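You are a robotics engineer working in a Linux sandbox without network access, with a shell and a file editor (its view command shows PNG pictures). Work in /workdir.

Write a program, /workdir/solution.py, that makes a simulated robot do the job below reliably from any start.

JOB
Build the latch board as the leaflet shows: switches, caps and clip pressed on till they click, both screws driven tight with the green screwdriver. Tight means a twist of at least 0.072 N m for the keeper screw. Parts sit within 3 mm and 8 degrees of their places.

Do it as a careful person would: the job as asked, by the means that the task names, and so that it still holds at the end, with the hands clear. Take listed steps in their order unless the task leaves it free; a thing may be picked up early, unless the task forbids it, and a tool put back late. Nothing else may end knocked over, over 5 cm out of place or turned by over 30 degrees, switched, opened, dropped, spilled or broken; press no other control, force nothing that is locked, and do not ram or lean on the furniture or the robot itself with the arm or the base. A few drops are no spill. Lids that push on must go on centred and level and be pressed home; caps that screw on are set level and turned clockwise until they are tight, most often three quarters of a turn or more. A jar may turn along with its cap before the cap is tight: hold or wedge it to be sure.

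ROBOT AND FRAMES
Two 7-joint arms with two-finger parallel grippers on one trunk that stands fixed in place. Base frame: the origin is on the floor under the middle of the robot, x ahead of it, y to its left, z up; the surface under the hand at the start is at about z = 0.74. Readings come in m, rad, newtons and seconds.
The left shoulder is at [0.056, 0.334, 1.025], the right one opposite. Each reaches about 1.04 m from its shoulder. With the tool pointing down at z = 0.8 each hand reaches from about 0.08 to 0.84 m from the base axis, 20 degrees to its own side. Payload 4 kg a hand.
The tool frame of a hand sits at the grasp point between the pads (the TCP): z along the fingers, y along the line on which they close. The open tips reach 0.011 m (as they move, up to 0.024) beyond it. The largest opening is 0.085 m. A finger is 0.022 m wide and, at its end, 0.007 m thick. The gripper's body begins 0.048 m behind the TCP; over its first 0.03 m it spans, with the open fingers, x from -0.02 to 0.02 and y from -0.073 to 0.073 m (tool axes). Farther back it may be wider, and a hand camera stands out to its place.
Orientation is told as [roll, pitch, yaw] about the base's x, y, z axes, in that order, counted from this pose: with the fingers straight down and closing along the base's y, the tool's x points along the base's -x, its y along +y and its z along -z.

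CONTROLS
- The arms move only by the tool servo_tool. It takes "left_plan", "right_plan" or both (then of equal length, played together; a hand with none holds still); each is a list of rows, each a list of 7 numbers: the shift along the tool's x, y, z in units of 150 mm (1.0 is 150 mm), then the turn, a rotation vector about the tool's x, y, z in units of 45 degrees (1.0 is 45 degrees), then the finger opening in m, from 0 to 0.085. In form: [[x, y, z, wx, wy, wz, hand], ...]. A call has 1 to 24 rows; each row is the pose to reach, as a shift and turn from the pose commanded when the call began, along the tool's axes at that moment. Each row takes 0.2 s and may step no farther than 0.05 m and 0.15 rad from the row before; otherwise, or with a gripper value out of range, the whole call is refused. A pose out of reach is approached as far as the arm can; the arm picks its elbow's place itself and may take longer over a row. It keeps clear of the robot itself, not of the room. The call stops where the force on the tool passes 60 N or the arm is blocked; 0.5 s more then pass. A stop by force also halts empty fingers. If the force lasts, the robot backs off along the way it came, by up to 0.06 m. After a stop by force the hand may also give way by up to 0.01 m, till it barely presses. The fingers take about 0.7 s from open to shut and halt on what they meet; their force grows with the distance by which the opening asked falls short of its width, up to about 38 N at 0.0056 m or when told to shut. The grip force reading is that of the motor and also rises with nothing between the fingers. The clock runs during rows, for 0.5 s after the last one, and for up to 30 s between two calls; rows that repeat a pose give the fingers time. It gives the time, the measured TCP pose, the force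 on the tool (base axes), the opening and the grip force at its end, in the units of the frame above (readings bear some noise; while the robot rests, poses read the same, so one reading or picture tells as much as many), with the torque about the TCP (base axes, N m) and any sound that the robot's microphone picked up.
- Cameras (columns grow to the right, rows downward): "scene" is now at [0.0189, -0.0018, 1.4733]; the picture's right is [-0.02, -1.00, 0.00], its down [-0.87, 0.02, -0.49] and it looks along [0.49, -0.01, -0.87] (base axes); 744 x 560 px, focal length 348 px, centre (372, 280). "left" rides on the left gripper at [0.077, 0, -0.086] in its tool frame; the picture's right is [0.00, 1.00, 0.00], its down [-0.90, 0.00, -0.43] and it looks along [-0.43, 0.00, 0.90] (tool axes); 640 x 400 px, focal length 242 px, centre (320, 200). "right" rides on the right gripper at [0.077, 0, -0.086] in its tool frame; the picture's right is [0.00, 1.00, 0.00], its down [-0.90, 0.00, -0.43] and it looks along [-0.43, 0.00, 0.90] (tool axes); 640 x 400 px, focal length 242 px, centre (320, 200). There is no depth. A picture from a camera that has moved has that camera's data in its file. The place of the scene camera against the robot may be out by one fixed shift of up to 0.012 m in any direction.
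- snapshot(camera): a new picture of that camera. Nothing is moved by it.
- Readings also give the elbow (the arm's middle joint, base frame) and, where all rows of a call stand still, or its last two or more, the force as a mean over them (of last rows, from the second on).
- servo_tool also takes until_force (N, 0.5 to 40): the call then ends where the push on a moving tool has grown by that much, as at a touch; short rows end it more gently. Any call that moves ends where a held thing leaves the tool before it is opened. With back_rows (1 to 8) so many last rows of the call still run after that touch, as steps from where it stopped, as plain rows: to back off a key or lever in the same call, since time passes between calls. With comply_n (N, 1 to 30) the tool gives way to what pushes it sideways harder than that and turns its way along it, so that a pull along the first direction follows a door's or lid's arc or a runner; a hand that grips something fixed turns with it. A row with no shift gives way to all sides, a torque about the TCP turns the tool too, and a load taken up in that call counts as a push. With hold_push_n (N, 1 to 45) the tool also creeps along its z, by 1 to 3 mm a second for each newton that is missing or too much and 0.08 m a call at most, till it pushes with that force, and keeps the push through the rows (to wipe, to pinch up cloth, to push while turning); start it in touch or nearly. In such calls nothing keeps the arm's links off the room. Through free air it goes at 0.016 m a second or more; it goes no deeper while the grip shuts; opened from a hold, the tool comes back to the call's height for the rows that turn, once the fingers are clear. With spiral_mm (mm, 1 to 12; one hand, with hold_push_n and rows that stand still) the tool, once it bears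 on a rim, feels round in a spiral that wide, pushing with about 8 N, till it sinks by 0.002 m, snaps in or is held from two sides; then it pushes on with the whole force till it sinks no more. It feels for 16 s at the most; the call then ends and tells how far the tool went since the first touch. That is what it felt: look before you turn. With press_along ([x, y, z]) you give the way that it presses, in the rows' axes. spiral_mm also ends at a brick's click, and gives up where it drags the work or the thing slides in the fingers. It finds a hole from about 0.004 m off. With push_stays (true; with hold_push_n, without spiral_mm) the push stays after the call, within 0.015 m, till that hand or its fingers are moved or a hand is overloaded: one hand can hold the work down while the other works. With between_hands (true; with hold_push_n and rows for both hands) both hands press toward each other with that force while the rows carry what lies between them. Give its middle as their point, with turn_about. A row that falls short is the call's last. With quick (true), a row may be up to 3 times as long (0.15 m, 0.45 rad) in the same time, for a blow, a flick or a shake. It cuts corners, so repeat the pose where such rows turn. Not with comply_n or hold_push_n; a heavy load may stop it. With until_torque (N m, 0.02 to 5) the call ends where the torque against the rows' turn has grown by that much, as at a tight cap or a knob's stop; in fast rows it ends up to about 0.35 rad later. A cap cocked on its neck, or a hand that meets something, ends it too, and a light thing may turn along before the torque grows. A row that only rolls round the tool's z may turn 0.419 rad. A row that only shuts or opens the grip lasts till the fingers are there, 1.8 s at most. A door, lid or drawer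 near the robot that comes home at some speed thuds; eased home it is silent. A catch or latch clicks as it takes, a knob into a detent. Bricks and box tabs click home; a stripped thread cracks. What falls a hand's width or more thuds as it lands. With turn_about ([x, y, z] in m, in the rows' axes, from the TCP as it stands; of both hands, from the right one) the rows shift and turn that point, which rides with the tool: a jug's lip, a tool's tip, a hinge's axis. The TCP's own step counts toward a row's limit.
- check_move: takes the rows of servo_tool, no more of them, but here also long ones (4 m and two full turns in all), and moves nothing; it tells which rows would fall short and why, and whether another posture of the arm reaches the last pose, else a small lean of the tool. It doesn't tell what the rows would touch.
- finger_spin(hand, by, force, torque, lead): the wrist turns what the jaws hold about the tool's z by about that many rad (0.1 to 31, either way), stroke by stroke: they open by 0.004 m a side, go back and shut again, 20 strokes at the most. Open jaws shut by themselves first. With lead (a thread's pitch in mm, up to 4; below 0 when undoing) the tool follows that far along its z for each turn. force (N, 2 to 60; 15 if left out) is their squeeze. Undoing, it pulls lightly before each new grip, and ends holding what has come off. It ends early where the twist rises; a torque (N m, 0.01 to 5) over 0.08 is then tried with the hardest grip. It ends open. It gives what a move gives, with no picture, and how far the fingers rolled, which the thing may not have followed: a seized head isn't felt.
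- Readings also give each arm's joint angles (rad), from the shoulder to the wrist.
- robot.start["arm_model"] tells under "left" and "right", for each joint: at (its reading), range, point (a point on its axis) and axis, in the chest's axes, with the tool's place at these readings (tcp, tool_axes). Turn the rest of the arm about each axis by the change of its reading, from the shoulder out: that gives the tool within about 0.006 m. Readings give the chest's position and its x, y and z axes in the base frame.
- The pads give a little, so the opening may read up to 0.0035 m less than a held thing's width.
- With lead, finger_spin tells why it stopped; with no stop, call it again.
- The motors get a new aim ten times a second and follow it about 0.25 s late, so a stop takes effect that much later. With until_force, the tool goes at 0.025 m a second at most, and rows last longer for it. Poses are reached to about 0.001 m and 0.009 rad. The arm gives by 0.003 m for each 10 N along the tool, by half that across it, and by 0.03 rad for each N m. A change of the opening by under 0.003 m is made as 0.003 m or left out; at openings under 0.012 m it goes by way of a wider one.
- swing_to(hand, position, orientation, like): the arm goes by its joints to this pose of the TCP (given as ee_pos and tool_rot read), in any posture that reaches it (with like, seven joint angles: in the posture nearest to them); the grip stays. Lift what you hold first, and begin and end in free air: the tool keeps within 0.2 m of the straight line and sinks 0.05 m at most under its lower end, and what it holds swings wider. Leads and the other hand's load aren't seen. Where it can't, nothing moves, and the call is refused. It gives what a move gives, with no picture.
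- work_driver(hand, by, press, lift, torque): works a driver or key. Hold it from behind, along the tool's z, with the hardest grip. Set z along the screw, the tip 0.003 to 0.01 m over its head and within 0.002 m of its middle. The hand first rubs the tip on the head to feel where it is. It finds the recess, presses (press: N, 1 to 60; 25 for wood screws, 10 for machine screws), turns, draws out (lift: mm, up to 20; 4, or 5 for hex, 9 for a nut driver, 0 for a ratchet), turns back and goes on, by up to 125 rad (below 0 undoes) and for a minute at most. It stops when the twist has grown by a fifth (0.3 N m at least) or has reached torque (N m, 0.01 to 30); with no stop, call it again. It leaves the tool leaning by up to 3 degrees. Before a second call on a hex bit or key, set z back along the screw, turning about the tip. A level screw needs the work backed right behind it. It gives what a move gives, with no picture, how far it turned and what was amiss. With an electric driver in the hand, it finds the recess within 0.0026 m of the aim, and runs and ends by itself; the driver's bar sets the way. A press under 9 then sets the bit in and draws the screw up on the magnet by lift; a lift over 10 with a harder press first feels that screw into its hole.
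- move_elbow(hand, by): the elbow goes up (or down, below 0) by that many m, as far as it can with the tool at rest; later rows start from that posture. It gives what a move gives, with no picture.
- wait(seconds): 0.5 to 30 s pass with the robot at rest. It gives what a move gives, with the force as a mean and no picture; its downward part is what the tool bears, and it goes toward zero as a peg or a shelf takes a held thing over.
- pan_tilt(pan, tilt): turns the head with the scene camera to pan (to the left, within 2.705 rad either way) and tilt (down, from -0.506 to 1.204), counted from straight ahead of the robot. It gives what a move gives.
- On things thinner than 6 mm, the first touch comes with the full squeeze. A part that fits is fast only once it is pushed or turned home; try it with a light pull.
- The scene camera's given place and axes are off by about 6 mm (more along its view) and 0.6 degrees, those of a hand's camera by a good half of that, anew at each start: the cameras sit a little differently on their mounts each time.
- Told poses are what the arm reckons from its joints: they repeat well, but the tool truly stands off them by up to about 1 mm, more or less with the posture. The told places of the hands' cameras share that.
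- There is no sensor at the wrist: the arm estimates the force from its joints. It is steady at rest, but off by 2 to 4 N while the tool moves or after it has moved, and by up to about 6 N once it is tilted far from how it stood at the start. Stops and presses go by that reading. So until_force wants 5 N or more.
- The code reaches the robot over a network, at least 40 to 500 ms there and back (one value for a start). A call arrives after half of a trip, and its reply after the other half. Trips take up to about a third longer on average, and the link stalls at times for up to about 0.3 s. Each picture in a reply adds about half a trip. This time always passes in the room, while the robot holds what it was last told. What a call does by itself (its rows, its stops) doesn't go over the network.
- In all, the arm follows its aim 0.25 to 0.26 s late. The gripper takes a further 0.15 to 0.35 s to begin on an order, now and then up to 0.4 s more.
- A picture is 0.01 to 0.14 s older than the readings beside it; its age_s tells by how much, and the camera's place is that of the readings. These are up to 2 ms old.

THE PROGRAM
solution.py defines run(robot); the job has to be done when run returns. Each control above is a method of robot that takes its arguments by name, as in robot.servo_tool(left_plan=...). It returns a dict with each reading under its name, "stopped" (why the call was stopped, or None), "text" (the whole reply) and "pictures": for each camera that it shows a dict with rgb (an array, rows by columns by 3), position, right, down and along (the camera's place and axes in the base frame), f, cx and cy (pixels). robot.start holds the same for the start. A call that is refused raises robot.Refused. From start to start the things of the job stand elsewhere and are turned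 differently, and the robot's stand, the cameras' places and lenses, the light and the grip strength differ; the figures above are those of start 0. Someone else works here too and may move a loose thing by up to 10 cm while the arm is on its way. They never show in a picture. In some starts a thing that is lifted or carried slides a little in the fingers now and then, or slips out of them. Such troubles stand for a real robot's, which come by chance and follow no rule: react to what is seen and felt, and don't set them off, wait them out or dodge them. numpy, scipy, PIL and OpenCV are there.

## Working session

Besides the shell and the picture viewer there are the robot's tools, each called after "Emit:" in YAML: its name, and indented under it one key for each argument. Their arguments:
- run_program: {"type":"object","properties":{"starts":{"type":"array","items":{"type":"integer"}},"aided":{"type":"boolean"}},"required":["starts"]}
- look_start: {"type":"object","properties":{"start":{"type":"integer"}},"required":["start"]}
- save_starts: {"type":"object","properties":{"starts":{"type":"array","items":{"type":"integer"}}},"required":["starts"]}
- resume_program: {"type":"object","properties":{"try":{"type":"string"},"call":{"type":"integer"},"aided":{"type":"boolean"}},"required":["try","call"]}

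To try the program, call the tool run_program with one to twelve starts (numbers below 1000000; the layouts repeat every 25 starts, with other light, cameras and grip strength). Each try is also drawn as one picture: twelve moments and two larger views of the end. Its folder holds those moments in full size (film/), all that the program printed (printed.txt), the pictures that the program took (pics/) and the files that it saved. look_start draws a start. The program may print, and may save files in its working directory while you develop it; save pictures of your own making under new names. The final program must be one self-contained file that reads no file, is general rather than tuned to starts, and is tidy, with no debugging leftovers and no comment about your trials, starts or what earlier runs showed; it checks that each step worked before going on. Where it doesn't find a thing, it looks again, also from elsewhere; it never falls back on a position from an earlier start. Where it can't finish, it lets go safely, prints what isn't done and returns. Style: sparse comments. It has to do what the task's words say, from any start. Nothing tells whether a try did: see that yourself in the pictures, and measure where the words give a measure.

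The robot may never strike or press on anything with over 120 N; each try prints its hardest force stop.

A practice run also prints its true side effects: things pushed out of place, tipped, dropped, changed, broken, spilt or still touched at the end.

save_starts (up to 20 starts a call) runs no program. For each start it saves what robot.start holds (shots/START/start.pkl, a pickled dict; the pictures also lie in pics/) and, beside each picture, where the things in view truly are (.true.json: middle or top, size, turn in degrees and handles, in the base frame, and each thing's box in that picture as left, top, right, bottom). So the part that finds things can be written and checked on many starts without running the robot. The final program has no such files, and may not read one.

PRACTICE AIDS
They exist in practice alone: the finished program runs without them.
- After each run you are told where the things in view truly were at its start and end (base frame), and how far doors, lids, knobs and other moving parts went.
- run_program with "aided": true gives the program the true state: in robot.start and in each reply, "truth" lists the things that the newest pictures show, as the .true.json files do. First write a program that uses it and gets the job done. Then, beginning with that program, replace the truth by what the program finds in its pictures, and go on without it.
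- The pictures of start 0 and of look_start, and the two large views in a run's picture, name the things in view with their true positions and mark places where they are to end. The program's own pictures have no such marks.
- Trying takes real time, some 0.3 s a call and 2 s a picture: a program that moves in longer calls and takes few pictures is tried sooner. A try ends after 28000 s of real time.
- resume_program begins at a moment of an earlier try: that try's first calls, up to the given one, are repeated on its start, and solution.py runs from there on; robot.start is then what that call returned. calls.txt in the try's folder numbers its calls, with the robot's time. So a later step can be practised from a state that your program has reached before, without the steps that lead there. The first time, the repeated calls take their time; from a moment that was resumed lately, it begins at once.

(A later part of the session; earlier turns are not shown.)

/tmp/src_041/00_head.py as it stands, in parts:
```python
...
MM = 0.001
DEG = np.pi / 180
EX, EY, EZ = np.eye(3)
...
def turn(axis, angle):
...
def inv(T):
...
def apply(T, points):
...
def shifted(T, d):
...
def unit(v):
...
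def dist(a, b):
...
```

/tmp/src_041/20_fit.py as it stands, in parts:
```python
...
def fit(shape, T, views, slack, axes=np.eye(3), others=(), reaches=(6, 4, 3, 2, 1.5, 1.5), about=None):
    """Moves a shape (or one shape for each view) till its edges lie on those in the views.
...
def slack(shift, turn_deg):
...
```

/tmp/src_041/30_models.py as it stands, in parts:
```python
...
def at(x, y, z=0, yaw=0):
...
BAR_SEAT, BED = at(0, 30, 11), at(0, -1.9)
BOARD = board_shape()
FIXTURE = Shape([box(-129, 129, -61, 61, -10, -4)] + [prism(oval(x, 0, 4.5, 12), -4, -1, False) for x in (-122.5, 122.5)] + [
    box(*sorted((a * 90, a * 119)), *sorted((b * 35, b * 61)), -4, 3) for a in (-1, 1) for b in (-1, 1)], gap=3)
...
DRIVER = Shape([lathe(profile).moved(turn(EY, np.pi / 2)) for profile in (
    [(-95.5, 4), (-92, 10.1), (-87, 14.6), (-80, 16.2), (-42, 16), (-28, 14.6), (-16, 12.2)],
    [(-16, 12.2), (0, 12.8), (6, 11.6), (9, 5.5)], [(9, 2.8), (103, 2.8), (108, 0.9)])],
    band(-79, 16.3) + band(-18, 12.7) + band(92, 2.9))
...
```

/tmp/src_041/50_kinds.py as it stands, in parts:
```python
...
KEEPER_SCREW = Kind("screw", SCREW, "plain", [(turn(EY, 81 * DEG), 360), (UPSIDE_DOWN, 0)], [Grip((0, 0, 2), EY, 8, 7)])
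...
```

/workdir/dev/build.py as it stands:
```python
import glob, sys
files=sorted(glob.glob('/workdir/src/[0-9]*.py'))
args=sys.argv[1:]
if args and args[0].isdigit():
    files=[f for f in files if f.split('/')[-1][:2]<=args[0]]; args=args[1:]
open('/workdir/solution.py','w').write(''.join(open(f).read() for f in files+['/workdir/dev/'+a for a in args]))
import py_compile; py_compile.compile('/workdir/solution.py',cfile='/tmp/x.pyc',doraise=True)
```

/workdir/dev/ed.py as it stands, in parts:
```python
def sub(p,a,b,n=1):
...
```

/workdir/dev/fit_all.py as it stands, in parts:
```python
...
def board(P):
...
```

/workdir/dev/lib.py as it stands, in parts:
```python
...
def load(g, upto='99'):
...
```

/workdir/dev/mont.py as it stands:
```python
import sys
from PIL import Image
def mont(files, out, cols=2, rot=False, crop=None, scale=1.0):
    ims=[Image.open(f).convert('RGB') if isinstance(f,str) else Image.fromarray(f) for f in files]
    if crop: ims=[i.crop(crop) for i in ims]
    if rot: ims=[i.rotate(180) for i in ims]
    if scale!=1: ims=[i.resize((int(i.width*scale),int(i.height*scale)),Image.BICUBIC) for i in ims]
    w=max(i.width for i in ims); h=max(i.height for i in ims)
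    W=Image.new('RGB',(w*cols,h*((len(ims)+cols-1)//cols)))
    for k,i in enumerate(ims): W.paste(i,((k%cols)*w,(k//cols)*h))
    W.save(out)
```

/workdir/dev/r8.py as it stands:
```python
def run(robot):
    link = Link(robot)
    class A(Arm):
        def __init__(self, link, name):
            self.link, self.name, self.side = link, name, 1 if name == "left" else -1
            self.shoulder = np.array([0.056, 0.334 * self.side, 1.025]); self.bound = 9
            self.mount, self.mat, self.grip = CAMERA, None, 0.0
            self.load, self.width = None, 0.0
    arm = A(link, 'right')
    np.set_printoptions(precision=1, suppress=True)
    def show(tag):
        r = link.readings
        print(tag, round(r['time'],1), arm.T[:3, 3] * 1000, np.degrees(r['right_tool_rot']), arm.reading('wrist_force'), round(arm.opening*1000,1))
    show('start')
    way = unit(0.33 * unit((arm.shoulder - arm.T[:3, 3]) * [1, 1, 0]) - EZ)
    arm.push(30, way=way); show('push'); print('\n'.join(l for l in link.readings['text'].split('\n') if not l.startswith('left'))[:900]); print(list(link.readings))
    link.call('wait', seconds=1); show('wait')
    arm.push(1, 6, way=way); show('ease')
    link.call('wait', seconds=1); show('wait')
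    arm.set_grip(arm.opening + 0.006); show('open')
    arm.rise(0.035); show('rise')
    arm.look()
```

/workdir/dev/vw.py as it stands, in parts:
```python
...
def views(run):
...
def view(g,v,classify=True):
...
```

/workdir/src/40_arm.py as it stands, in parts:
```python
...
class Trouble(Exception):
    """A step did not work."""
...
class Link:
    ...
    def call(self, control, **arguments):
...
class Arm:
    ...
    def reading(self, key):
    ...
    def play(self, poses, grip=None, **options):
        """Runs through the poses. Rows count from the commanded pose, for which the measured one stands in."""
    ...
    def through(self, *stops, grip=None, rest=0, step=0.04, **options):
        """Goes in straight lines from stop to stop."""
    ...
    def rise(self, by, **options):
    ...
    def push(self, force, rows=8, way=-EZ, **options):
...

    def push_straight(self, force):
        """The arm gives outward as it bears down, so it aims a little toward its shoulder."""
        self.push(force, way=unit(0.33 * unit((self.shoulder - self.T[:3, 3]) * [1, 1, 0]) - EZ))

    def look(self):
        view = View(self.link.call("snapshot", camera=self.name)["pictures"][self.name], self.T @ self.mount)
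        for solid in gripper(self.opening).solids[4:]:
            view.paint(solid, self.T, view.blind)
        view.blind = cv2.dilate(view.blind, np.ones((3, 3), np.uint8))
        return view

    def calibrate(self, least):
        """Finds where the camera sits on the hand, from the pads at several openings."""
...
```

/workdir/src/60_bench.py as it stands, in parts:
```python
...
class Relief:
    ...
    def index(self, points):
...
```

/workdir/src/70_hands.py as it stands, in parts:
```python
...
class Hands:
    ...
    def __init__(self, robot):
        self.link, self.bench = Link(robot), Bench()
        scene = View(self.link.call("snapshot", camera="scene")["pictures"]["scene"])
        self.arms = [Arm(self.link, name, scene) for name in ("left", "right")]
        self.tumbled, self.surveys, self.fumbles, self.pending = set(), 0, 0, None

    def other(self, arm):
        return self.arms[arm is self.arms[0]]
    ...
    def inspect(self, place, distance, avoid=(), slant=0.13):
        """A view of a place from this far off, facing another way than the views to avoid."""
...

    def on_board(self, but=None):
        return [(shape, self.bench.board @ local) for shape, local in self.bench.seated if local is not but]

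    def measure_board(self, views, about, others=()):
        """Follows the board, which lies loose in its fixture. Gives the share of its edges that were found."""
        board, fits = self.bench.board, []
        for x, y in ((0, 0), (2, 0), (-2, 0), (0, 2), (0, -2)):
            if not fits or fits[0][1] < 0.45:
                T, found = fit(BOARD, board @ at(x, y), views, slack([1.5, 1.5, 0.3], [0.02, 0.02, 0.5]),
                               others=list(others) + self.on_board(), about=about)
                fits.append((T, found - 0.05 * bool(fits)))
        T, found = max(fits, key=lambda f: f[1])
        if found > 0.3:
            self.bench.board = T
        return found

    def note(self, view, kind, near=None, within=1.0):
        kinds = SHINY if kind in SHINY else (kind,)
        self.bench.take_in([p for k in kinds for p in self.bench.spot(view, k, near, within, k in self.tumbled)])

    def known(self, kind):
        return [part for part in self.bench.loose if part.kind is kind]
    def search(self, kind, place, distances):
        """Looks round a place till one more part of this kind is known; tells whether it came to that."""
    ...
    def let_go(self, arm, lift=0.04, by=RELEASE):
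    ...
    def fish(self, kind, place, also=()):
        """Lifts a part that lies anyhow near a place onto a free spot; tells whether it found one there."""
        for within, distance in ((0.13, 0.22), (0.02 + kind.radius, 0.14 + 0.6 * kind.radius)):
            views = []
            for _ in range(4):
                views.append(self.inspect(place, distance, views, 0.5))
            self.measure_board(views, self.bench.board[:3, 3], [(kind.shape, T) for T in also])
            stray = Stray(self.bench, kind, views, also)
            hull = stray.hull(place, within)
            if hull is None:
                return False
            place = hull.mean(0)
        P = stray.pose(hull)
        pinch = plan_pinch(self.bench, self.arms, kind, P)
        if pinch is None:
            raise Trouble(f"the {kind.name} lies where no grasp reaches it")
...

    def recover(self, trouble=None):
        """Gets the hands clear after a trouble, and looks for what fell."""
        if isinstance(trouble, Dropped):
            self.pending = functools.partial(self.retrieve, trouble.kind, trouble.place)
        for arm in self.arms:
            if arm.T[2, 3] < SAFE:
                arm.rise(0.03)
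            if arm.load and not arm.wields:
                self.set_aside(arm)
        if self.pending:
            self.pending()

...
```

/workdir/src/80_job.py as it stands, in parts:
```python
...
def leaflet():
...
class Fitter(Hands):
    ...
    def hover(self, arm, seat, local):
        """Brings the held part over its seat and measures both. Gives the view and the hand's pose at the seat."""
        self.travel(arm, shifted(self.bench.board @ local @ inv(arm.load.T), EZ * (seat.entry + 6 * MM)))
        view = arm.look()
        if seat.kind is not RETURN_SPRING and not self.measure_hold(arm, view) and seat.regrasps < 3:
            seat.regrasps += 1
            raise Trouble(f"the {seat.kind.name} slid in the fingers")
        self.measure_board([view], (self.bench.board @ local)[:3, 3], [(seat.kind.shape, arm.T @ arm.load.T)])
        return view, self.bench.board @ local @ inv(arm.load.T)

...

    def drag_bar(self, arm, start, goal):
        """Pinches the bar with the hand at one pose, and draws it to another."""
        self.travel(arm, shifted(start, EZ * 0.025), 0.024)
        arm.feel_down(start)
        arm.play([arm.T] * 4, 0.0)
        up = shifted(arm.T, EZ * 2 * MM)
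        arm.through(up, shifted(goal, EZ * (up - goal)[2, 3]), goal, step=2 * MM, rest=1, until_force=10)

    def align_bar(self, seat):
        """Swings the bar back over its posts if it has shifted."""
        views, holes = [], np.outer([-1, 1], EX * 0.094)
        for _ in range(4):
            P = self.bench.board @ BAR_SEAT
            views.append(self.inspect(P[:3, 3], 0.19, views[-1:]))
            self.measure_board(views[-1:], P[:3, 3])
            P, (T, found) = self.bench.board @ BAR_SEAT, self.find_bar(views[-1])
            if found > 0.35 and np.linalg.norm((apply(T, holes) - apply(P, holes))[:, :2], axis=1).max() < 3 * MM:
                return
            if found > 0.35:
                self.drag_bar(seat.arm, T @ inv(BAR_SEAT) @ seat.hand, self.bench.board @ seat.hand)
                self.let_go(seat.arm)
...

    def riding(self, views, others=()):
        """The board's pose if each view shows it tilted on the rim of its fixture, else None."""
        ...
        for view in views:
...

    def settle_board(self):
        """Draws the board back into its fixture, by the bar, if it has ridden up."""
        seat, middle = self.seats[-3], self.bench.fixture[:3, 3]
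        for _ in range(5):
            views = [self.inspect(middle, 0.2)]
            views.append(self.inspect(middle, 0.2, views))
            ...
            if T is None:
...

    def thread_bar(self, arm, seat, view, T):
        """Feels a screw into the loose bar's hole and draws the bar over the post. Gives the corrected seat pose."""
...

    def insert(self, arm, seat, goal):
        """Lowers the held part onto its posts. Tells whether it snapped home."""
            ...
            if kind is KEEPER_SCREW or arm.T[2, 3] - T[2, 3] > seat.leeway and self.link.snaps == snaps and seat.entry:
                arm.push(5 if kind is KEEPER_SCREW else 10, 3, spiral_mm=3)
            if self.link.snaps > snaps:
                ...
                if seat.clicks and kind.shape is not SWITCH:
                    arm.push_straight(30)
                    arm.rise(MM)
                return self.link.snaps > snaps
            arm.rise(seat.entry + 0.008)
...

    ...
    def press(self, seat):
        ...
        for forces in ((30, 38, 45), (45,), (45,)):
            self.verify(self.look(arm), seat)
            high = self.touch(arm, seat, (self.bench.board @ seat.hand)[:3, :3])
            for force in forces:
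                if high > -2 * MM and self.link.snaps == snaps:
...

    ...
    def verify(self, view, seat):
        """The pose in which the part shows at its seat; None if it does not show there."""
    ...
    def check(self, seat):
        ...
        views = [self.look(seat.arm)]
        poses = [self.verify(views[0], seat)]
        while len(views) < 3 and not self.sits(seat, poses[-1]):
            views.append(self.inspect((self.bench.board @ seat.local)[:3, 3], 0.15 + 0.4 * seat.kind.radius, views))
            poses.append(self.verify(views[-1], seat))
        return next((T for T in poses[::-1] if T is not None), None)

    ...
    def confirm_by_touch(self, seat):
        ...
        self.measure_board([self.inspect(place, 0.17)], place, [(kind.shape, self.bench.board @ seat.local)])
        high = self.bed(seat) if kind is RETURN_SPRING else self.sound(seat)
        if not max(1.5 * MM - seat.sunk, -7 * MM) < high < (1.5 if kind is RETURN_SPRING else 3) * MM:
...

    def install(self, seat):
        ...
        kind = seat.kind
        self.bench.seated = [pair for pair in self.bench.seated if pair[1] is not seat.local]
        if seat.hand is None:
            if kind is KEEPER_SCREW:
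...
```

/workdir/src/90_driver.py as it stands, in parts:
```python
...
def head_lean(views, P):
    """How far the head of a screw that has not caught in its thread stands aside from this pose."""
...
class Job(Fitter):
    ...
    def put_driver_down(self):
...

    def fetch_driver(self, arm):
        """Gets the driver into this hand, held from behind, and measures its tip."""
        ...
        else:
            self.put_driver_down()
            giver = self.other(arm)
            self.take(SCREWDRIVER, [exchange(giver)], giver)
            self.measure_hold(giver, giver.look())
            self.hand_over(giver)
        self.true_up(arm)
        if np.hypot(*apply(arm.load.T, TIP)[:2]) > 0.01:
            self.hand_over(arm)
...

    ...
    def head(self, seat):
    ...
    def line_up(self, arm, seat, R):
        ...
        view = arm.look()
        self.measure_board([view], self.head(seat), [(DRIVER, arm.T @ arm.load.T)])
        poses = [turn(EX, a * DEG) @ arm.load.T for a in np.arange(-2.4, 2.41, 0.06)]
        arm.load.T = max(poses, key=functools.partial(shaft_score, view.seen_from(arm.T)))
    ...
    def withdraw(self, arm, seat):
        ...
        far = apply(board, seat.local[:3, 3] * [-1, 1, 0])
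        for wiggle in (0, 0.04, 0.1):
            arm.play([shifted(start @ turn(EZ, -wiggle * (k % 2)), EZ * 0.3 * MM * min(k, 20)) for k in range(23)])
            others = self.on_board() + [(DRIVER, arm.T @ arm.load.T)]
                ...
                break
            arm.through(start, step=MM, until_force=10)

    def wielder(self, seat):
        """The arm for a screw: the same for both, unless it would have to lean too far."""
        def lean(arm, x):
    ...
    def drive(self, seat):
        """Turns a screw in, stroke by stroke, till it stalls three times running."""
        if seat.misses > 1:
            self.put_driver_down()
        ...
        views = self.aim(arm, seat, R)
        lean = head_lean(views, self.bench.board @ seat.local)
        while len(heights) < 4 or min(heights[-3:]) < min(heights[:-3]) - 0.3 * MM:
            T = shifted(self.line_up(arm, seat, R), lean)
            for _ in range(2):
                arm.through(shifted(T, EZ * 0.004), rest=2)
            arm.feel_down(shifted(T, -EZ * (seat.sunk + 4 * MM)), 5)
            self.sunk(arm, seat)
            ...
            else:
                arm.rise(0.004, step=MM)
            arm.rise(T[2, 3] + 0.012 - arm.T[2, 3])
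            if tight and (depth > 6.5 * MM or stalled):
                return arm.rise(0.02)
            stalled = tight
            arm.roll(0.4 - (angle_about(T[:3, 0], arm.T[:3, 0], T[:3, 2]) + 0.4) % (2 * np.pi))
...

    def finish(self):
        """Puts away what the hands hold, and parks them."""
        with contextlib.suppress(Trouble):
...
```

View /tmp/a.png

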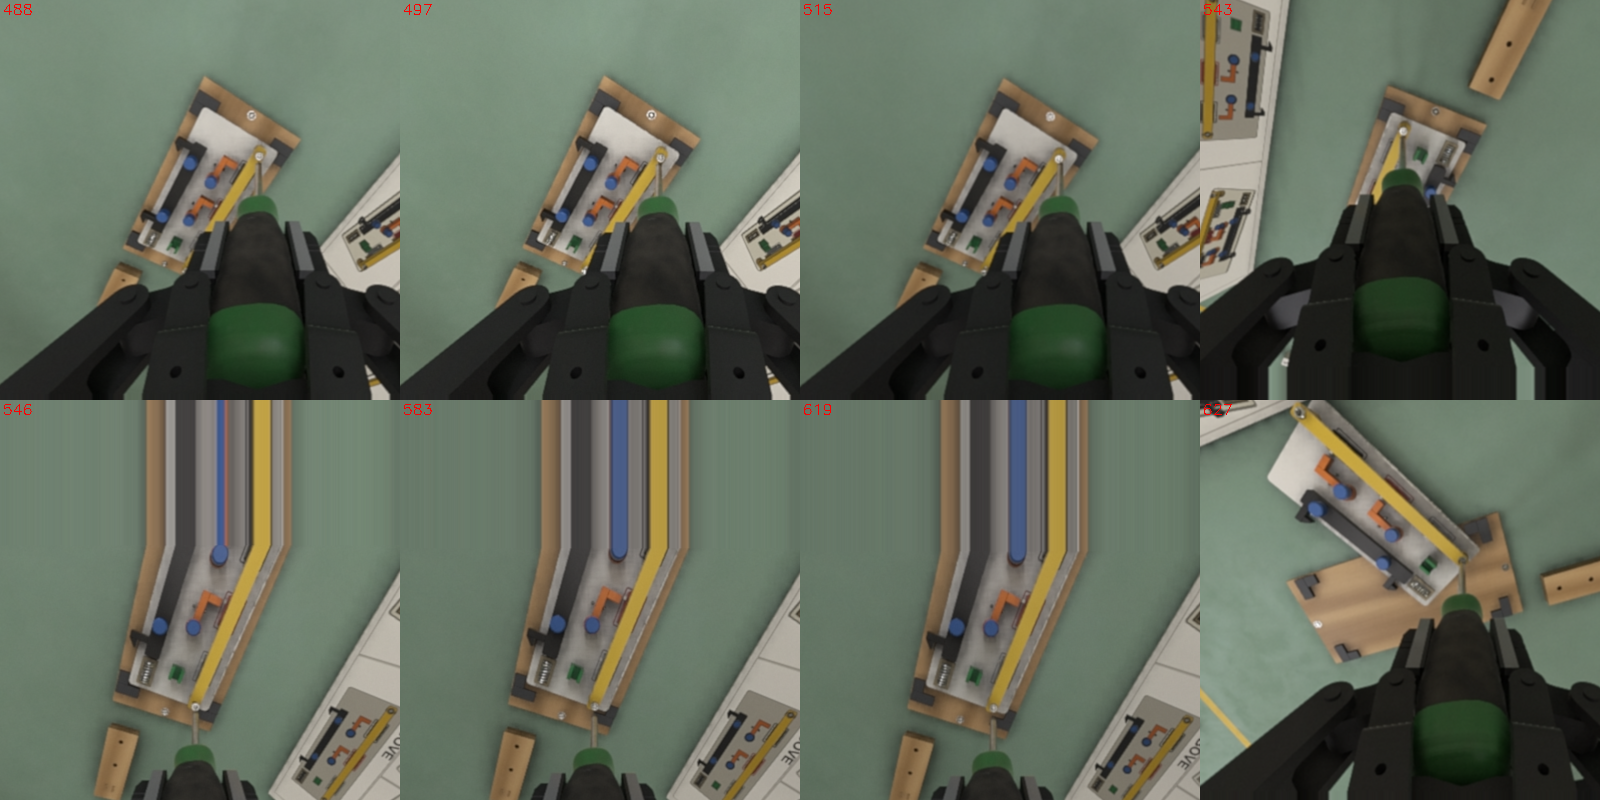

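```bash
cd /workdir && cat dev/lib.py; cat > /tmp/b1.py <<'E'
import sys,re,glob,numpy as np
for run in sorted(glob.glob('runs/043*')):
    L=open(run+'/log.txt').read().split('\n'); out=[]; cur=''
    for i,l in enumerate(L):
        m=re.search(r'(install|drive)  <(\w+)',l)
        if m and '=' not in l: cur=m.group(2)
        if m and m.group(1)=='drive': cur='D'
        m=re.search(r'= measure_board \((pic\d+)( pic\d+)*\) found ([\d.]+)',l)
        if m:
            f=float(m.group(3)); tag='h' if 'measure_hold' in L[i-1] else 'v' if '= verify' in L[i+1] else ''
            if f<0.5: out.append(f"{cur}{tag}@{m.group(1)[3:]}:{f:.2f}")
    print(run[-3:],' '.join(out[:22]))
E
python /tmp/b1.py
```

```text
import glob, sys, pickle
sys.path.insert(0,'/workdir/dev')
from mont import mont
def load(g, upto='99'):
    for f in sorted(glob.glob('/workdir/src/[0-9]*.py')):
        if f.split('/')[-1][:2]<=upto: exec(compile(open(f).read(),f,'exec'),g)
100 capv@225:0.29 capv@227:0.27 capv@229:0.36 cliph@254:0.28 D@656:0.07 spring@661:0.08 spring@676:0.08 spring@685:0.05 spring@760:0.09 spring@772:0.05 spring@863:0.08 spring@874:0.06 spring@960:0.08 spring@972:0.05 spring@1056:0.09 spring@1068:0.05 spring@1149:0.08 spring@1160:0.05 spring@1248:0.08 spring@1337:0.08 spring@1349:0.05 spring@1444:0.07
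101 capv@189:0.28 screw@278:0.48 screwh@287:0.46 screw@446:0.49 screwh@485:0.49 D@531:0.48 D@531:0.48 D@531:0.48 D@630:0.49 D@630:0.46 D@630:0.46 D@688:0.50 D@741:0.49
102 capv@238:0.42 capv@255:0.36 capv@276:0.32 capv@294:0.22 capv@296:0.23 capv@298:0.29 cliph@319:0.19 cliph@325:0.18 clipv@333:0.14 clipv@341:0.12 clipv@347:0.15 clipv@353:0.16 clip@439:0.19 clip@451:0.12 cliph@483:0.16 cliph@489:0.19 clipv@496:0.17 clipv@504:0.15 clipv@510:0.17 clipv@516:0.18 clip@530:0.23 clip@542:0.20
103 capv@170:0.38 capv@187:0.49
104 capv@177:0.45 capv@192:0.44 capv@194:0.48 D@524:0.49 D@524:0.49
105 capv@263:0.45
106 capv@171:0.46 capv@204:0.48 clipv@251:0.22 clipv@255:0.32
107 
108 capv@187:0.42 capv@191:0.47 caph@201:0.41 capv@208:0.20 capv@212:0.25 caph@221:0.21 caph@227:0.09 capv@234:0.12 capv@242:0.12 capv@248:0.13 capv@254:0.08 capv@256:0.07 capv@258:0.07 cap@265:0.08 cap@275:0.07
109 capv@185:0.36 capv@201:0.37 capv@204:0.43 caph@213:0.47 capv@220:0.32 capv@223:0.36 cliph@246:0.49 clipv@254:0.19 spring@262:0.28 spring@268:0.22 keeperh@282:0.17 keeper@287:0.28 screw@289:0.17 screwh@298:0.20 screw@307:0.21 screw@318:0.22 screw@327:0.14 screw@347:0.22 screw@359:0.18 screw@379:0.20 screw@391:0.18 screw@415:0.19
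110 capv@225:0.32 capv@229:0.45 cliph@249:0.48 clipv@255:0.38 spring@273:0.48
111 capv@207:0.39
```

```bash
cd /workdir && cat dev/r7.py dev/ed.py; cat > /tmp/b2.py <<'E'
import sys,time; sys.path.insert(0,'dev')
from lib import *; load(globals())
from vw import *
np.set_printoptions(precision=1,suppress=True,linewidth=200)
seats=leaflet()
def test(run,ns,nseated):
    V=views(run); b0=next(v['board'] for v in V.values() if v['board'] is not None)
    for n in ns:
        v=V[n]; w=view(globals(),v,False); board=v['board']; t=time.time()
        def one(S):
            others=[(s.kind.shape,S@s.local) for s in seats[:nseated]]
            if v['load']: others.append((DRIVER,v['T']@v['load'][1]))
            return fit(BOARD,S,[w],slack([3,3,2],[2,1,1.5]),board[:3,:3],others,(8,6,4,3,2,1.5))
        f1=[one(board@at(*s)) for s in ((0, 0, 0), (4, 0, 2), (-4, 0, 2), (0, 4, 2), (0, -4, 2))]
        f2=[one(b0@at(x,(a+b)/2,3,(b-a)/200/DEG)) for x,a,b in itertools.product((-8,0,8),repeat=3)]
        flat=fit(BOARD, board, [w], slack([1.5, 1.5, 0.3], [0.02, 0.02, 0.5]),others=[(s.kind.shape,board@s.local) for s in seats[:nseated]])[1]
        F,ff=fit(FIXTURE,b0@inv(BED),[w],slack([2,2,0.1],[0.01,0.01,0.5]),others=[(BOARD,board)])
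        s=f"{run[-3:]} {n} flat {flat:.2f} fix {ff:.2f}"
        for fs in (f1,f2):
            T,f=max(fs,key=lambda f:f[1]); D=inv(F@BED)@T
            C=np.array([[-104,-46,0],[-104,50,0],[104,-46,0],[104,50,0]])*MM; d=(apply(D,C)-C)*1000
            s+=f" | {f:.2f} z{d[:,2]} xy {np.linalg.norm(d[:,:2],axis=1).max():.1f}"
        print(s,f"{time.time()-t:.1f}s")
test('043_start108',[170,180,187,191,201,212,221,256,258],6)
test('043_start102',[278,287,294,296,298],9)
test('043_start109',[185,194,204,223,289],8)
test('043_start100',[412,415,488,497,515,543,546,619],13)
E
python /tmp/b2.py
```

```text
def _run(robot):
    job = Job(robot)
    for arm in job.arms: arm.rise(0.03)
    job.bench.seated = [(s.kind.shape, s.local) for s in job.seats]
    def find_board(views, bulky):
        b = job.bench; b.board = at(643, -81, 750, -90); b.fixture = b.board @ inv(BED); job.measure_board(views, b.board[:3, 3])
    job.bench.find_board = find_board
    job.survey()
    arm = job.arms[1]
    T = min((pose([0.613, -0.165, 0.78], facing(a * DEG)) for a in (90, -90)), key=arm.strain)
    for s in job.seats[-4:]:
        s.arm, s.hand = arm, inv(job.bench.board) @ T
    for s in (job.seats[-2], job.seats[-1], job.seats[-4]):
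        job.insist(job.install, s, tries=6)
    job.finish()
def sub(p,a,b,n=1):
    p={'A':'40_arm','H':'70_hands','J':'80_job','D':'90_driver','S':'55_seeing','B':'60_bench','P':'65_plan','K':'50_kinds','M':'30_models','F':'20_fit'}.get(p,p)
    p=p if '/' in p else f'/workdir/src/{p}.py'
    s=open(p).read(); assert s.count(a)>=1,(p,a); open(p,'w').write(s.replace(a,b) if n==0 else s.replace(a,b,n))
108 170 flat 0.68 fix 0.36 | 0.69 z[ 0.2 -0.1  0.  -0.3] xy 1.2 | 0.69 z[ 0.2 -0.1  0.  -0.3] xy 1.2 2.6s
108 180 flat 0.68 fix 0.40 | 0.69 z[-0.9 -0.8 -1.5 -1.4] xy 1.3 | 0.70 z[-0.8 -0.7 -1.5 -1.4] xy 1.3 3.0s
108 187 flat 0.41 fix 0.33 | 0.62 z[ 1.1  6.9 -1.1  4.7] xy 1.7 | 0.66 z[ 1.1  7.  -1.2  4.7] xy 1.7 3.0s
108 191 flat 0.45 fix 0.42 | 0.63 z[4.9 0.1 4.8 0.1] xy 3.3 | 0.65 z[4.9 0.1 4.9 0.1] xy 3.3 2.3s
108 201 flat 0.33 fix 0.36 | 0.72 z[ 4.8 -0.1  4.5 -0.4] xy 3.5 | 0.63 z[ 4.9  0.1  4.5 -0.3] xy 3.4 2.4s
108 212 flat 0.21 fix 0.36 | 0.55 z[ 5.2  5.5 -0.2  0.1] xy 15.3 | 0.59 z[ 5.3  5.4 -0.4 -0.3] xy 15.3 2.7s
108 221 flat 0.20 fix 0.42 | 0.34 z[ 8.9 12.2 -0.7  2.5] xy 13.8 | 0.31 z[10.3 10.7  1.8  2.3] xy 12.9 2.2s
108 256 flat 0.07 fix 0.21 | 0.11 z[0.7 5.6 0.1 5. ] xy 6.6 | 0.17 z[ 7.4 14.7 -4.8  2.4] xy 11.2 2.7s
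108 258 flat 0.07 fix 0.28 | 0.22 z[3.2 2.7 3.1 2.7] xy 13.5 | 0.21 z[7.7 7.6 6.7 6.6] xy 15.6 2.2s
102 278 flat 0.66 fix 0.32 | 0.67 z[0.5 0.5 0.  0. ] xy 0.9 | 0.68 z[0.4 0.5 0.1 0.1] xy 0.9 2.7s
102 287 flat 0.58 fix 0.30 | 0.57 z[ 1.1  1.2 -0.1  0.1] xy 1.0 | 0.58 z[ 1.   1.3 -0.1  0.2] xy 1.0 2.6s
102 294 flat 0.19 fix 0.29 | 0.40 z[-2.5 -0.5  0.9  2.8] xy 6.8 | 0.54 z[0.5 2.  3.7 5.2] xy 6.4 2.5s
102 296 flat 0.22 fix 0.28 | 0.62 z[0.2 0.2 5.9 5.8] xy 6.3 | 0.63 z[0.2 0.2 5.9 5.9] xy 6.3 2.8s
102 298 flat 0.23 fix 0.32 | 0.55 z[0.1 0.3 6.  6.2] xy 8.3 | 0.54 z[0.1 0.3 6.1 6.2] xy 8.3 2.9s
109 185 flat 0.36 fix 0.33 | 0.46 z[ 0.1  9.9 -0.3  9.5] xy 1.1 | 0.51 z[ 0.3 10.1 -0.4  9.4] xy 1.1 2.6s
109 194 flat 0.68 fix 0.41 | 0.70 z[-0.3  0.6  0.9  1.8] xy 1.5 | 0.69 z[-0.2  0.2  3.9  4.3] xy 2.5 2.2s
109 204 flat 0.41 fix 0.36 | 0.57 z[ 5.2  5.3 -0.1 -0. ] xy 6.9 | 0.60 z[ 5.2  5.2 -0.  -0. ] xy 6.9 2.5s
109 223 flat 0.20 fix 0.30 | 0.50 z[ 5.7  5.4 -0.1 -0.4] xy 13.7 | 0.51 z[ 5.7  5.5 -0.1 -0.3] xy 13.7 3.0s
109 289 flat 0.15 fix 0.41 | 0.24 z[2.  8.4 0.1 6.5] xy 9.4 | 0.41 z[ 0.1  0.2 -0.   0.2] xy 1.1 3.1s
100 412 flat 0.59 fix 0.49 | 0.60 z[ 1.2 -0.3  0.5 -1. ] xy 0.6 | 0.62 z[ 1.1  0.1  0.4 -0.6] xy 0.7 3.5s
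100 415 flat 0.60 fix 0.43 | 0.62 z[1.6 0.8 1.1 0.4] xy 1.3 | 0.63 z[1.6 1.4 0.8 0.6] xy 1.3 3.3s
100 488 flat 0.61 fix 0.40 | 0.63 z[2.3 2.  2.2 1.9] xy 1.3 | 0.62 z[0.7 0.3 1.8 1.4] xy 1.0 3.2s
100 497 flat 0.60 fix 0.41 | 0.61 z[3.4 3.1 1.5 1.1] xy 2.6 | 0.62 z[4.  3.5 1.6 1.1] xy 2.7 3.3s
100 515 flat 0.59 fix 0.41 | 0.63 z[3.3 3.  1.3 1. ] xy 1.8 | 0.62 z[3.4 2.7 1.5 0.8] xy 1.9 3.3s
100 543 flat 0.43 fix 0.44 | 0.61 z[ 2.2  0.6  1.  -0.6] xy 3.9 | 0.62 z[3.8 2.9 3.  2.1] xy 5.2 3.1s
100 546 flat 0.59 fix 0.46 | 0.56 z[ 0.1 -1.8 -0.1 -2. ] xy 5.1 | 0.56 z[ 0.  -1.7  0.  -1.7] xy 5.0 3.1s
100 619 flat 0.53 fix 0.43 | 0.59 z[ 3.7  3.  -0.1 -0.8] xy 9.6 | 0.59 z[ 2.   1.8 -0.2 -0.4] xy 9.4 3.2s
```

```bash
cd /workdir && python - <<'E'
s=open('dev/r8.py').read()
i=s.index("    arm = A(link")
s=s[:i]+'''    arm = A(link, 'left')
    np.set_printoptions(precision=2, suppress=True)
    def show(tag):
        r = link.readings
        print(tag, round(r['time'],1), arm.T[:3, 3] * 1000, np.degrees(r['left_tool_rot']), arm.reading('wrist_force'), arm.reading('moment'))
    show('start')
    link.call('wait', seconds=1); show('wait')
    for k in range(10):
        arm.play([arm.T @ turn(EZ, -0.03)] * 2); show('back')
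    arm.look()
'''
open('dev/r8.py','w').write(s)
E
python dev/build.py r8.py
```

```text
(no output)
```

Emit:
resume_program:
  try: "043_start100"
  call: 493

```text
start 100: the program ran to its end; ended at 963 s after 12 calls; force stops 0; side effects: lb driver is still touched; picture: runs/045_start100/film.png
truly, at the start (base frame, m): cam lever middle [0.417, 0.224, 0.744], turned -12.0 degrees; cam lever middle [0.852, 0.365, 0.744], turned 9.0 degrees; latch slide middle [0.542, 0.399, 0.744], turned -166.0 degrees; return spring middle [0.716, -0.169, 0.745], turned 4.0 degrees; keeper bar middle [0.787, -0.095, 0.744], turned 89.0 degrees; black microswitch middle [0.759, 0.267, 0.745], turned -128.0 degrees; red microswitch middle [0.682, 0.264, 0.745], turned 154.0 degrees; grey microswitch middle [0.617, 0.299, 0.745], turned -178.0 degrees; push cap middle [0.609, 0.245, 0.745], turned 117.0 degrees; push cap middle [0.541, 0.039, 0.745], turned 137.0 degrees; push cap middle [0.508, 0.3, 0.745], turned 147.0 degrees; wire clip middle [0.753, -0.236, 0.747], turned 153.0 degrees; keeper screw middle [0.472, 0.086, 0.743], turned 158.0 degrees; keeper screw middle [0.528, 0.093, 0.743], turned 16.0 degrees; screw rest middle [0.605, -0.145, 0.749], turned -90.0 degrees; green screwdriver middle [0.428, -0.024, 0.755], turned 93.0 degrees
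truly, at the end (base frame, m): cam lever middle [0.648, 0.118, 0.754], turned -91.0 degrees; cam lever middle [0.648, 0.058, 0.754], turned -91.0 degrees; latch slide middle [0.605, 0.07, 0.754], turned -90.0 degrees; keeper bar middle [0.674, 0.071, 0.765], turned -90.0 degrees; black microswitch middle [0.672, 0.124, 0.755], turned -90.0 degrees; red microswitch middle [0.672, 0.066, 0.755], turned -90.0 degrees; grey microswitch middle [0.672, 0.008, 0.755], turned -90.0 degrees; push cap middle [0.644, 0.046, 0.765], turned 156.0 degrees; push cap middle [0.614, 0.115, 0.765], turned -65.0 degrees; push cap middle [0.644, 0.106, 0.765], turned -72.0 degrees; push cap middle [0.614, 0.035, 0.765], turned -121.0 degrees; wire clip middle [0.644, -0.002, 0.76], turned 90.0 degrees; keeper screw middle [0.674, -0.024, 0.768], turned -77.0 degrees; keeper screw middle [0.674, 0.164, 0.763], turned 51.0 degrees; green screwdriver middle [0.67, 0.166, 0.872], turned 134.0 degrees; latch board middle [0.646, 0.07, 0.756], turned -90.0 degrees
start 951.8 [672.  162.3 926. ] [-0.29  0.11 29.68] [-2.4  0.7  8.2] [-0.02  0.23  0.19]
wait 953.4 [672.  162.4 926. ] [-0.29  0.23 29.56] [-1.9  0.8  8.2] [0.03 0.27 0.15]
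back 954.3 [672.3 162.2 926. ] [-0.17  0.17 30.83] [-2.   1.6  8.3] [-0.18  0.2   0.03]
back 955.3 [672.4 162.5 926. ] [-0.29  0.17 32.31] [-2.2  0.6  8.3] [-0.12  0.17 -0.01]
back 956.3 [672.3 162.4 926. ] [-0.4   0.11 34.09] [-3.   0.5  9.3] [ 0.    0.11 -0.04]
back 957.2 [672.  162.4 926. ] [-0.4   0.   35.81] [-1.5  0.6  8.2] [ 0.02  0.25 -0.04]
back 958.2 [672.2 162.1 926. ] [-0.29  0.   37.41] [-1.8  0.8  9.4] [-0.08  0.38 -0.12]
back 959.1 [672.5 161.9 926. ] [-0.29  0.11 38.96] [-2.2  1.4  9.1] [-0.34  0.09 -0.27]
back 960.1 [672.1 162.2 926. ] [-0.4   0.06 40.74] [-3.1  2.3  8.4] [-0.29 -0.03 -0.15]
back 961.0 [672.3 161.9 926. ] [-0.29  0.   42.28] [-2.9  1.   9.1] [-0.3   0.1  -0.13]
back 962.0 [672.  162.  926.1] [-0.29 -0.11 44.18] [-2.2  1.8  9.6] [-0.22  0.04 -0.22]
back 962.9 [672.6 162.6 925.9] [-0.4   0.23 45.89] [-1.7  1.4  9.1] [-0.14  0.02 -0.15]
```

```bash
cd /workdir && awk '/install  <clip/{f=1} /install  <spring/{f=0} f' runs/043_start100/log.txt | tail -12 | cut -c1-170; cp -r src /tmp/src_043; cat > /tmp/e1.py <<'E'
import sys; sys.path.insert(0,'dev')
from ed import sub
sub('A','''    def push_straight(self, force):
        """The arm gives outward as it bears down, so it aims a little toward its shoulder."""
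        self.push(force, way=unit(0.33 * unit((self.shoulder - self.T[:3, 3]) * [1, 1, 0]) - EZ))
''','''    def push_straight(self, force):
        """The arm gives outward as it bears down, so it aims a little toward its shoulder. Then it eases off."""
        way = unit(0.33 * unit((self.shoulder - self.T[:3, 3]) * [1, 1, 0]) - EZ)
        self.push(force, way=way)
        self.push(3, 6, way)

    def wriggle(self, force):
        """Feels round for a way down, and eases off."""
        self.push(force, 3, spiral_mm=3)
        if force > 5:
            self.push(3, 4)
''')
sub('J','''                arm.push(5 if kind is KEEPER_SCREW else 10, 3, spiral_mm=3)''','''                arm.wriggle(5 if kind is KEEPER_SCREW else 10)''')
sub('J','''                    arm.push_straight(30)
                    arm.rise(MM)
''','''                    arm.push_straight(30)
''')
sub('H','''        self.tumbled, self.surveys, self.fumbles, self.pending = set(), 0, 0, None
''','''        self.tumbled, self.surveys, self.fumbles, self.pending = set(), 0, 0, None
        self.unsettled = False
''')
sub('H','''    def on_board(self, but=None):
        return [(shape, self.bench.board @ local) for shape, local in self.bench.seated if local is not but]
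''','''    def on_board(self, but=None, board=None):
        board = self.bench.board if board is None else board
        return [(shape, board @ local) for shape, local in self.bench.seated if local is not but]
''')
sub('H','''        for x, y in ((0, 0), (2, 0), (-2, 0), (0, 2), (0, -2)):
            if not fits or fits[0][1] < 0.45:
                T, found = fit(BOARD, board @ at(x, y), views, slack([1.5, 1.5, 0.3], [0.02, 0.02, 0.5]),
                               others=list(others) + self.on_board(), about=about)
''','''        for start in [board @ at(x, y) for x, y in ((0, 0), (2, 0), (-2, 0), (0, 2), (0, -2))] + [self.bench.fixture @ BED]:
            if not fits or fits[0][1] < 0.45:
                T, found = fit(BOARD, start, views, slack([1.5, 1.5, 0.3], [0.02, 0.02, 0.5]),
                               others=list(others) + self.on_board(), about=about)
''')
sub('H','''            self.bench.board = T
        return found
''','''            self.bench.board = T
        self.unsettled |= found < 0.43
        return found

    def require_board(self, views, about, others=()):
        if self.measure_board(views, about, others) <= 0.3:
            raise Trouble("the board does not show where it should lie")
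''')
sub('H','''            self.measure_board(views, self.bench.board[:3, 3], [(kind.shape, T) for T in also])
''','''            if dist(place, self.bench.board[:3, 3]) < 0.1 + within:
                self.require_board(views, self.bench.board[:3, 3], [(kind.shape, T) for T in also])
''')
s=open('src/70_hands.py').read(); i=s.index('\n    def recover(self'); tail=s[i:]; open('src/70_hands.py','w').write(s[:i])
tail=tail.replace('''        if self.pending:
            self.pending()''','''        self.steady()
        if self.pending:
            self.pending()''')
sub('D','''
    def finish(self):''',tail+'''
    def finish(self):''')
sub('J','''        self.measure_board([view], (self.bench.board @ local)[:3, 3], [(seat.kind.shape, arm.T @ arm.load.T)])''','''        self.require_board([view], (self.bench.board @ local)[:3, 3], [(seat.kind.shape, arm.T @ arm.load.T)])''')
sub('J','''    def drag_bar(self, arm, start, goal):
        """Pinches the bar with the hand at one pose, and draws it to another."""''','''    def drag(self, arm, start, goal):
        """Pinches a part with the hand at one pose, and draws it to another."""''')
sub('J','self.drag_bar(seat.arm, T @ inv(BAR_SEAT)','self.drag(seat.arm, T @ inv(BAR_SEAT)')
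sub('J','''            self.measure_board(views[-1:], P[:3, 3])
            P, (T''','''            self.require_board(views[-1:], P[:3, 3])
            P, (T''')
s=open('src/80_job.py').read(); i=s.index('    def riding(self'); j=s.index('    def thread_bar')
s=s[:i]+'''    def locate_board(self, view, others=()):
        """Finds the board, however it lies on its fixture. Gives its pose, its bed's, and the share of edges found."""
        board, fits = self.bench.board, []
        bed = fit(FIXTURE, self.bench.fixture, [view], slack([2, 2, 0.1], [0.01, 0.01, 0.5]), others=[(BOARD, board)])[0] @ BED
        near = [bed] + [board @ at(*step) for step in ((0, 0, 0), (4, 0, 2), (-4, 0, 2), (0, 4, 2), (0, -4, 2))]
        far = [bed @ at(x, (a + b) / 2, 3, 0.29 * (b - a)) for x, a, b in itertools.product((-10, 0, 10), repeat=3)]
        for starts in (near, far):
            fits += [fit(BOARD, T, [view], slack([3, 3, 2], [2, 1, 1.5]), bed[:3, :3], list(others) + self.on_board(board=T),
                         (8, 6, 4, 3, 2, 1.5)) for T in starts]
            T, found = max(fits, key=lambda f: f[1])
            if found > 0.55:
                break
        return T, bed, found

    def riding(self, views, others=()):
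        """The board's pose and its bed's if each view shows it off that bed, else None."""
        fits = [self.locate_board(view, others) for view in views]
        for T, bed, found in fits:
            offsets = apply(inv(bed) @ T, BOARD.solids[0].corners) - BOARD.solids[0].corners
            if found > 0.35 and np.ptp(offsets[:, 2]) < 3.3 * MM and np.linalg.norm(offsets[:, :2], axis=1).max() < 3 * MM:
                return None
        T, bed, found = max(fits, key=lambda f: f[2])
        return (T, bed) if found > 0.35 else None

    def settle_board(self):
        """Draws the board back into its fixture, by a part that has snapped on, if it has ridden up."""
        handles, middle = [s for s in self.seats[:10] if s.snapped and s.hand is not None], self.bench.fixture[:3, 3]
        for _ in range(5):
            views = [self.inspect(middle, 0.2)]
            views.append(self.inspect(middle, 0.2, views))
            poses = self.riding(views)
            if poses is None or not handles:
                self.require_board(views, middle)
                self.unsettled = False
                return
            seat, (T, self.bench.board) = handles[-1], poses
            self.drag(seat.arm, T @ seat.hand, self.bench.board @ seat.hand)
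            if (seat.arm.T - self.bench.board @ seat.hand)[2, 3] > 1.5 * MM:
                seat.arm.wriggle(8)
            self.let_go(seat.arm)
        self.unsettled = False
        raise Trouble("the board would not go back into its fixture")

    def steady(self):
        """Sees to the board if there has been a sign that it left its bed; tells whether there was one."""
        unsettled = self.unsettled
        if unsettled:
            self.settle_board()
        return unsettled

'''+s[j:]
open('src/80_job.py','w').write(s)
sub('J','''            self.verify(self.look(arm), seat)
            high''','''            self.verify(self.look(arm), seat)
            self.steady()
            high''')
sub('J','''        poses = [self.verify(views[0], seat)]
''','''        poses = [self.verify(views[0], seat)]
        if self.steady():
            poses = [None]
''')
sub('J','''        high = self.bed(seat) if kind''','''        self.steady()
        high = self.bed(seat) if kind''')
sub('J','''        self.bench.seated = [pair for pair in self.bench.seated if pair[1] is not seat.local]
''','''        self.steady()
        self.bench.seated = [pair for pair in self.bench.seated if pair[1] is not seat.local]
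''')
sub('D','''            self.put_driver_down()
            self.settle_board()
            raise Trouble("the board had ridden up on its fixture")
        for some in (views, views[1:]):
            if max(self.measure_board(some, self.head(seat), drivers) for _ in range(2)) < 0.3:
                raise Trouble("the board does not show where it should lie")
''','''            self.unsettled = True
            raise Trouble("the board had ridden up on its fixture")
        for some in (views, views[1:]):
            self.measure_board(some, self.head(seat), drivers)
            self.require_board(some, self.head(seat), drivers)
''')
sub('D','''        self.measure_board([view], self.head(seat), [(DRIVER, arm.T @ arm.load.T)])
''','''        self.require_board([view], self.head(seat), [(DRIVER, arm.T @ arm.load.T)])
''')
sub('D','''        for wiggle in (0, 0.04, 0.1):
            arm.play([shifted(start @ turn(EZ, -wiggle * (k % 2)), EZ * 0.3 * MM * min(k, 20)) for k in range(23)])''','''        for wiggle in (0, 0.03, 0.06):
            arm.play([shifted(start @ turn(EZ, wiggle * (-1) ** k - 0.04), EZ * 0.3 * MM * min(k, 20)) for k in range(23)])''')
sub('D','''                break
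            arm.through(start, step=MM, until_force=10)
''','''                return
            arm.through(start, step=MM, until_force=10)
        self.unsettled = True
''')
sub('D','''        if seat.misses > 1:''','''        self.steady()
        if seat.misses > 1:''')
sub('D','''        lean = head_lean(views, self.bench.board @ seat.local)
''','''        lean, head = head_lean(views, self.bench.board @ seat.local), self.head(seat)
''')
sub('D','''            for _ in range(2):
                arm.through(shifted(T, EZ * 0.004), rest=2)
''','''            if dist(self.head(seat)[:2], head[:2]) > 3.5 * MM:
                self.unsettled = True
                raise Trouble("the board has crept from its place")
            for _ in range(2):
                arm.through(shifted(T, EZ * 0.004), rest=2)
''')
sub('D','''            else:
                arm.rise(0.004, step=MM)
''','''            else:  # a tip that still bears on the recess's flanks would lift the board
                arm.through(arm.T @ turn(EZ, -0.085), shifted(arm.T @ turn(EZ, -0.085), EZ * 0.004), step=MM, rest=1)
''')
sub('D','''            if tight and (depth > 6.5 * MM or stalled):
''','''            if tight and (depth > 6.5 * MM or stalled):
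                self.unsettled |= stalled
''')
sub('D','''    def fetch_driver(self, arm):''','''    def settle_board(self):
        self.put_driver_down()
        super().settle_board()

    def fetch_driver(self, arm):''')
E
python /tmp/e1.py && sed -i 's/drag_bar/drag/' dev/trace.py && python dev/build.py trace.py && grep -n "steady\|unsettled" src/*.py | wc -l
```

```text
 254    427    = measure_board (pic254) found 0.285 d[ 0. -0. -0.] r[0. 0. 0.]
 256    430    . l 6 {'until_force': 6} [641.9  -3.4 784.3] F [-0.1  0.2  0.4] Mz-0.01 w14.0 stopped in row 3 (left hand): FORCE
 257    435    . l 3 {'hold_push_n': 10, 'spiral_mm': 3} [644.    0.9 779.1] F [-1.8  0.3  0. ] Mz-0.04 w14.0 the left tool went since the first touch: [0.0023, 0.0046, -
 260    437    = measure_hold pic260 ok True d[-0.5 -0.   0.1] r[-0.   0.1  0.1]
 260    437    = measure_board (pic260) found 0.652 d[2.6 0.5 0.1] r[ 0.  -0.   0.6]
 262    440    . l 5 {'until_force': 6} [644.   -2.3 778.4] F [0.  0.7 0. ] Mz-0.01 w14.0 stopped in row 5 (left hand): FORCE
 263    453    . l 3 {'hold_push_n': 10, 'spiral_mm': 3} [643.7  -2.4 774.7] F [-1.5  1.3  0.3] Mz-0.02 w14.0 the left tool went since the first touch: [-0.0004, 0.0, -0.
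 264    455    . l 8 {'hold_push_n': 30} [643.3  -2.7 773.8] F [-2.1  1.6 32.3] Mz0.02 w14.0 heard: snap
 265    456   = insert True
 266    459   . l 3  [643.5  -2.5 774.5] F [ 0.7  0.7 -1.8] Mz-0.06 w20.4 heard: pop
 268    460    = measure_board (pic268) found 0.734 d[ 0.2  0.1 -0.1] r[ 0. -0.  0.]
 268    460   = verify pic268 [-1.2  0.1 -0.2] r[-0.9 -0.3 -0. ]
18
```

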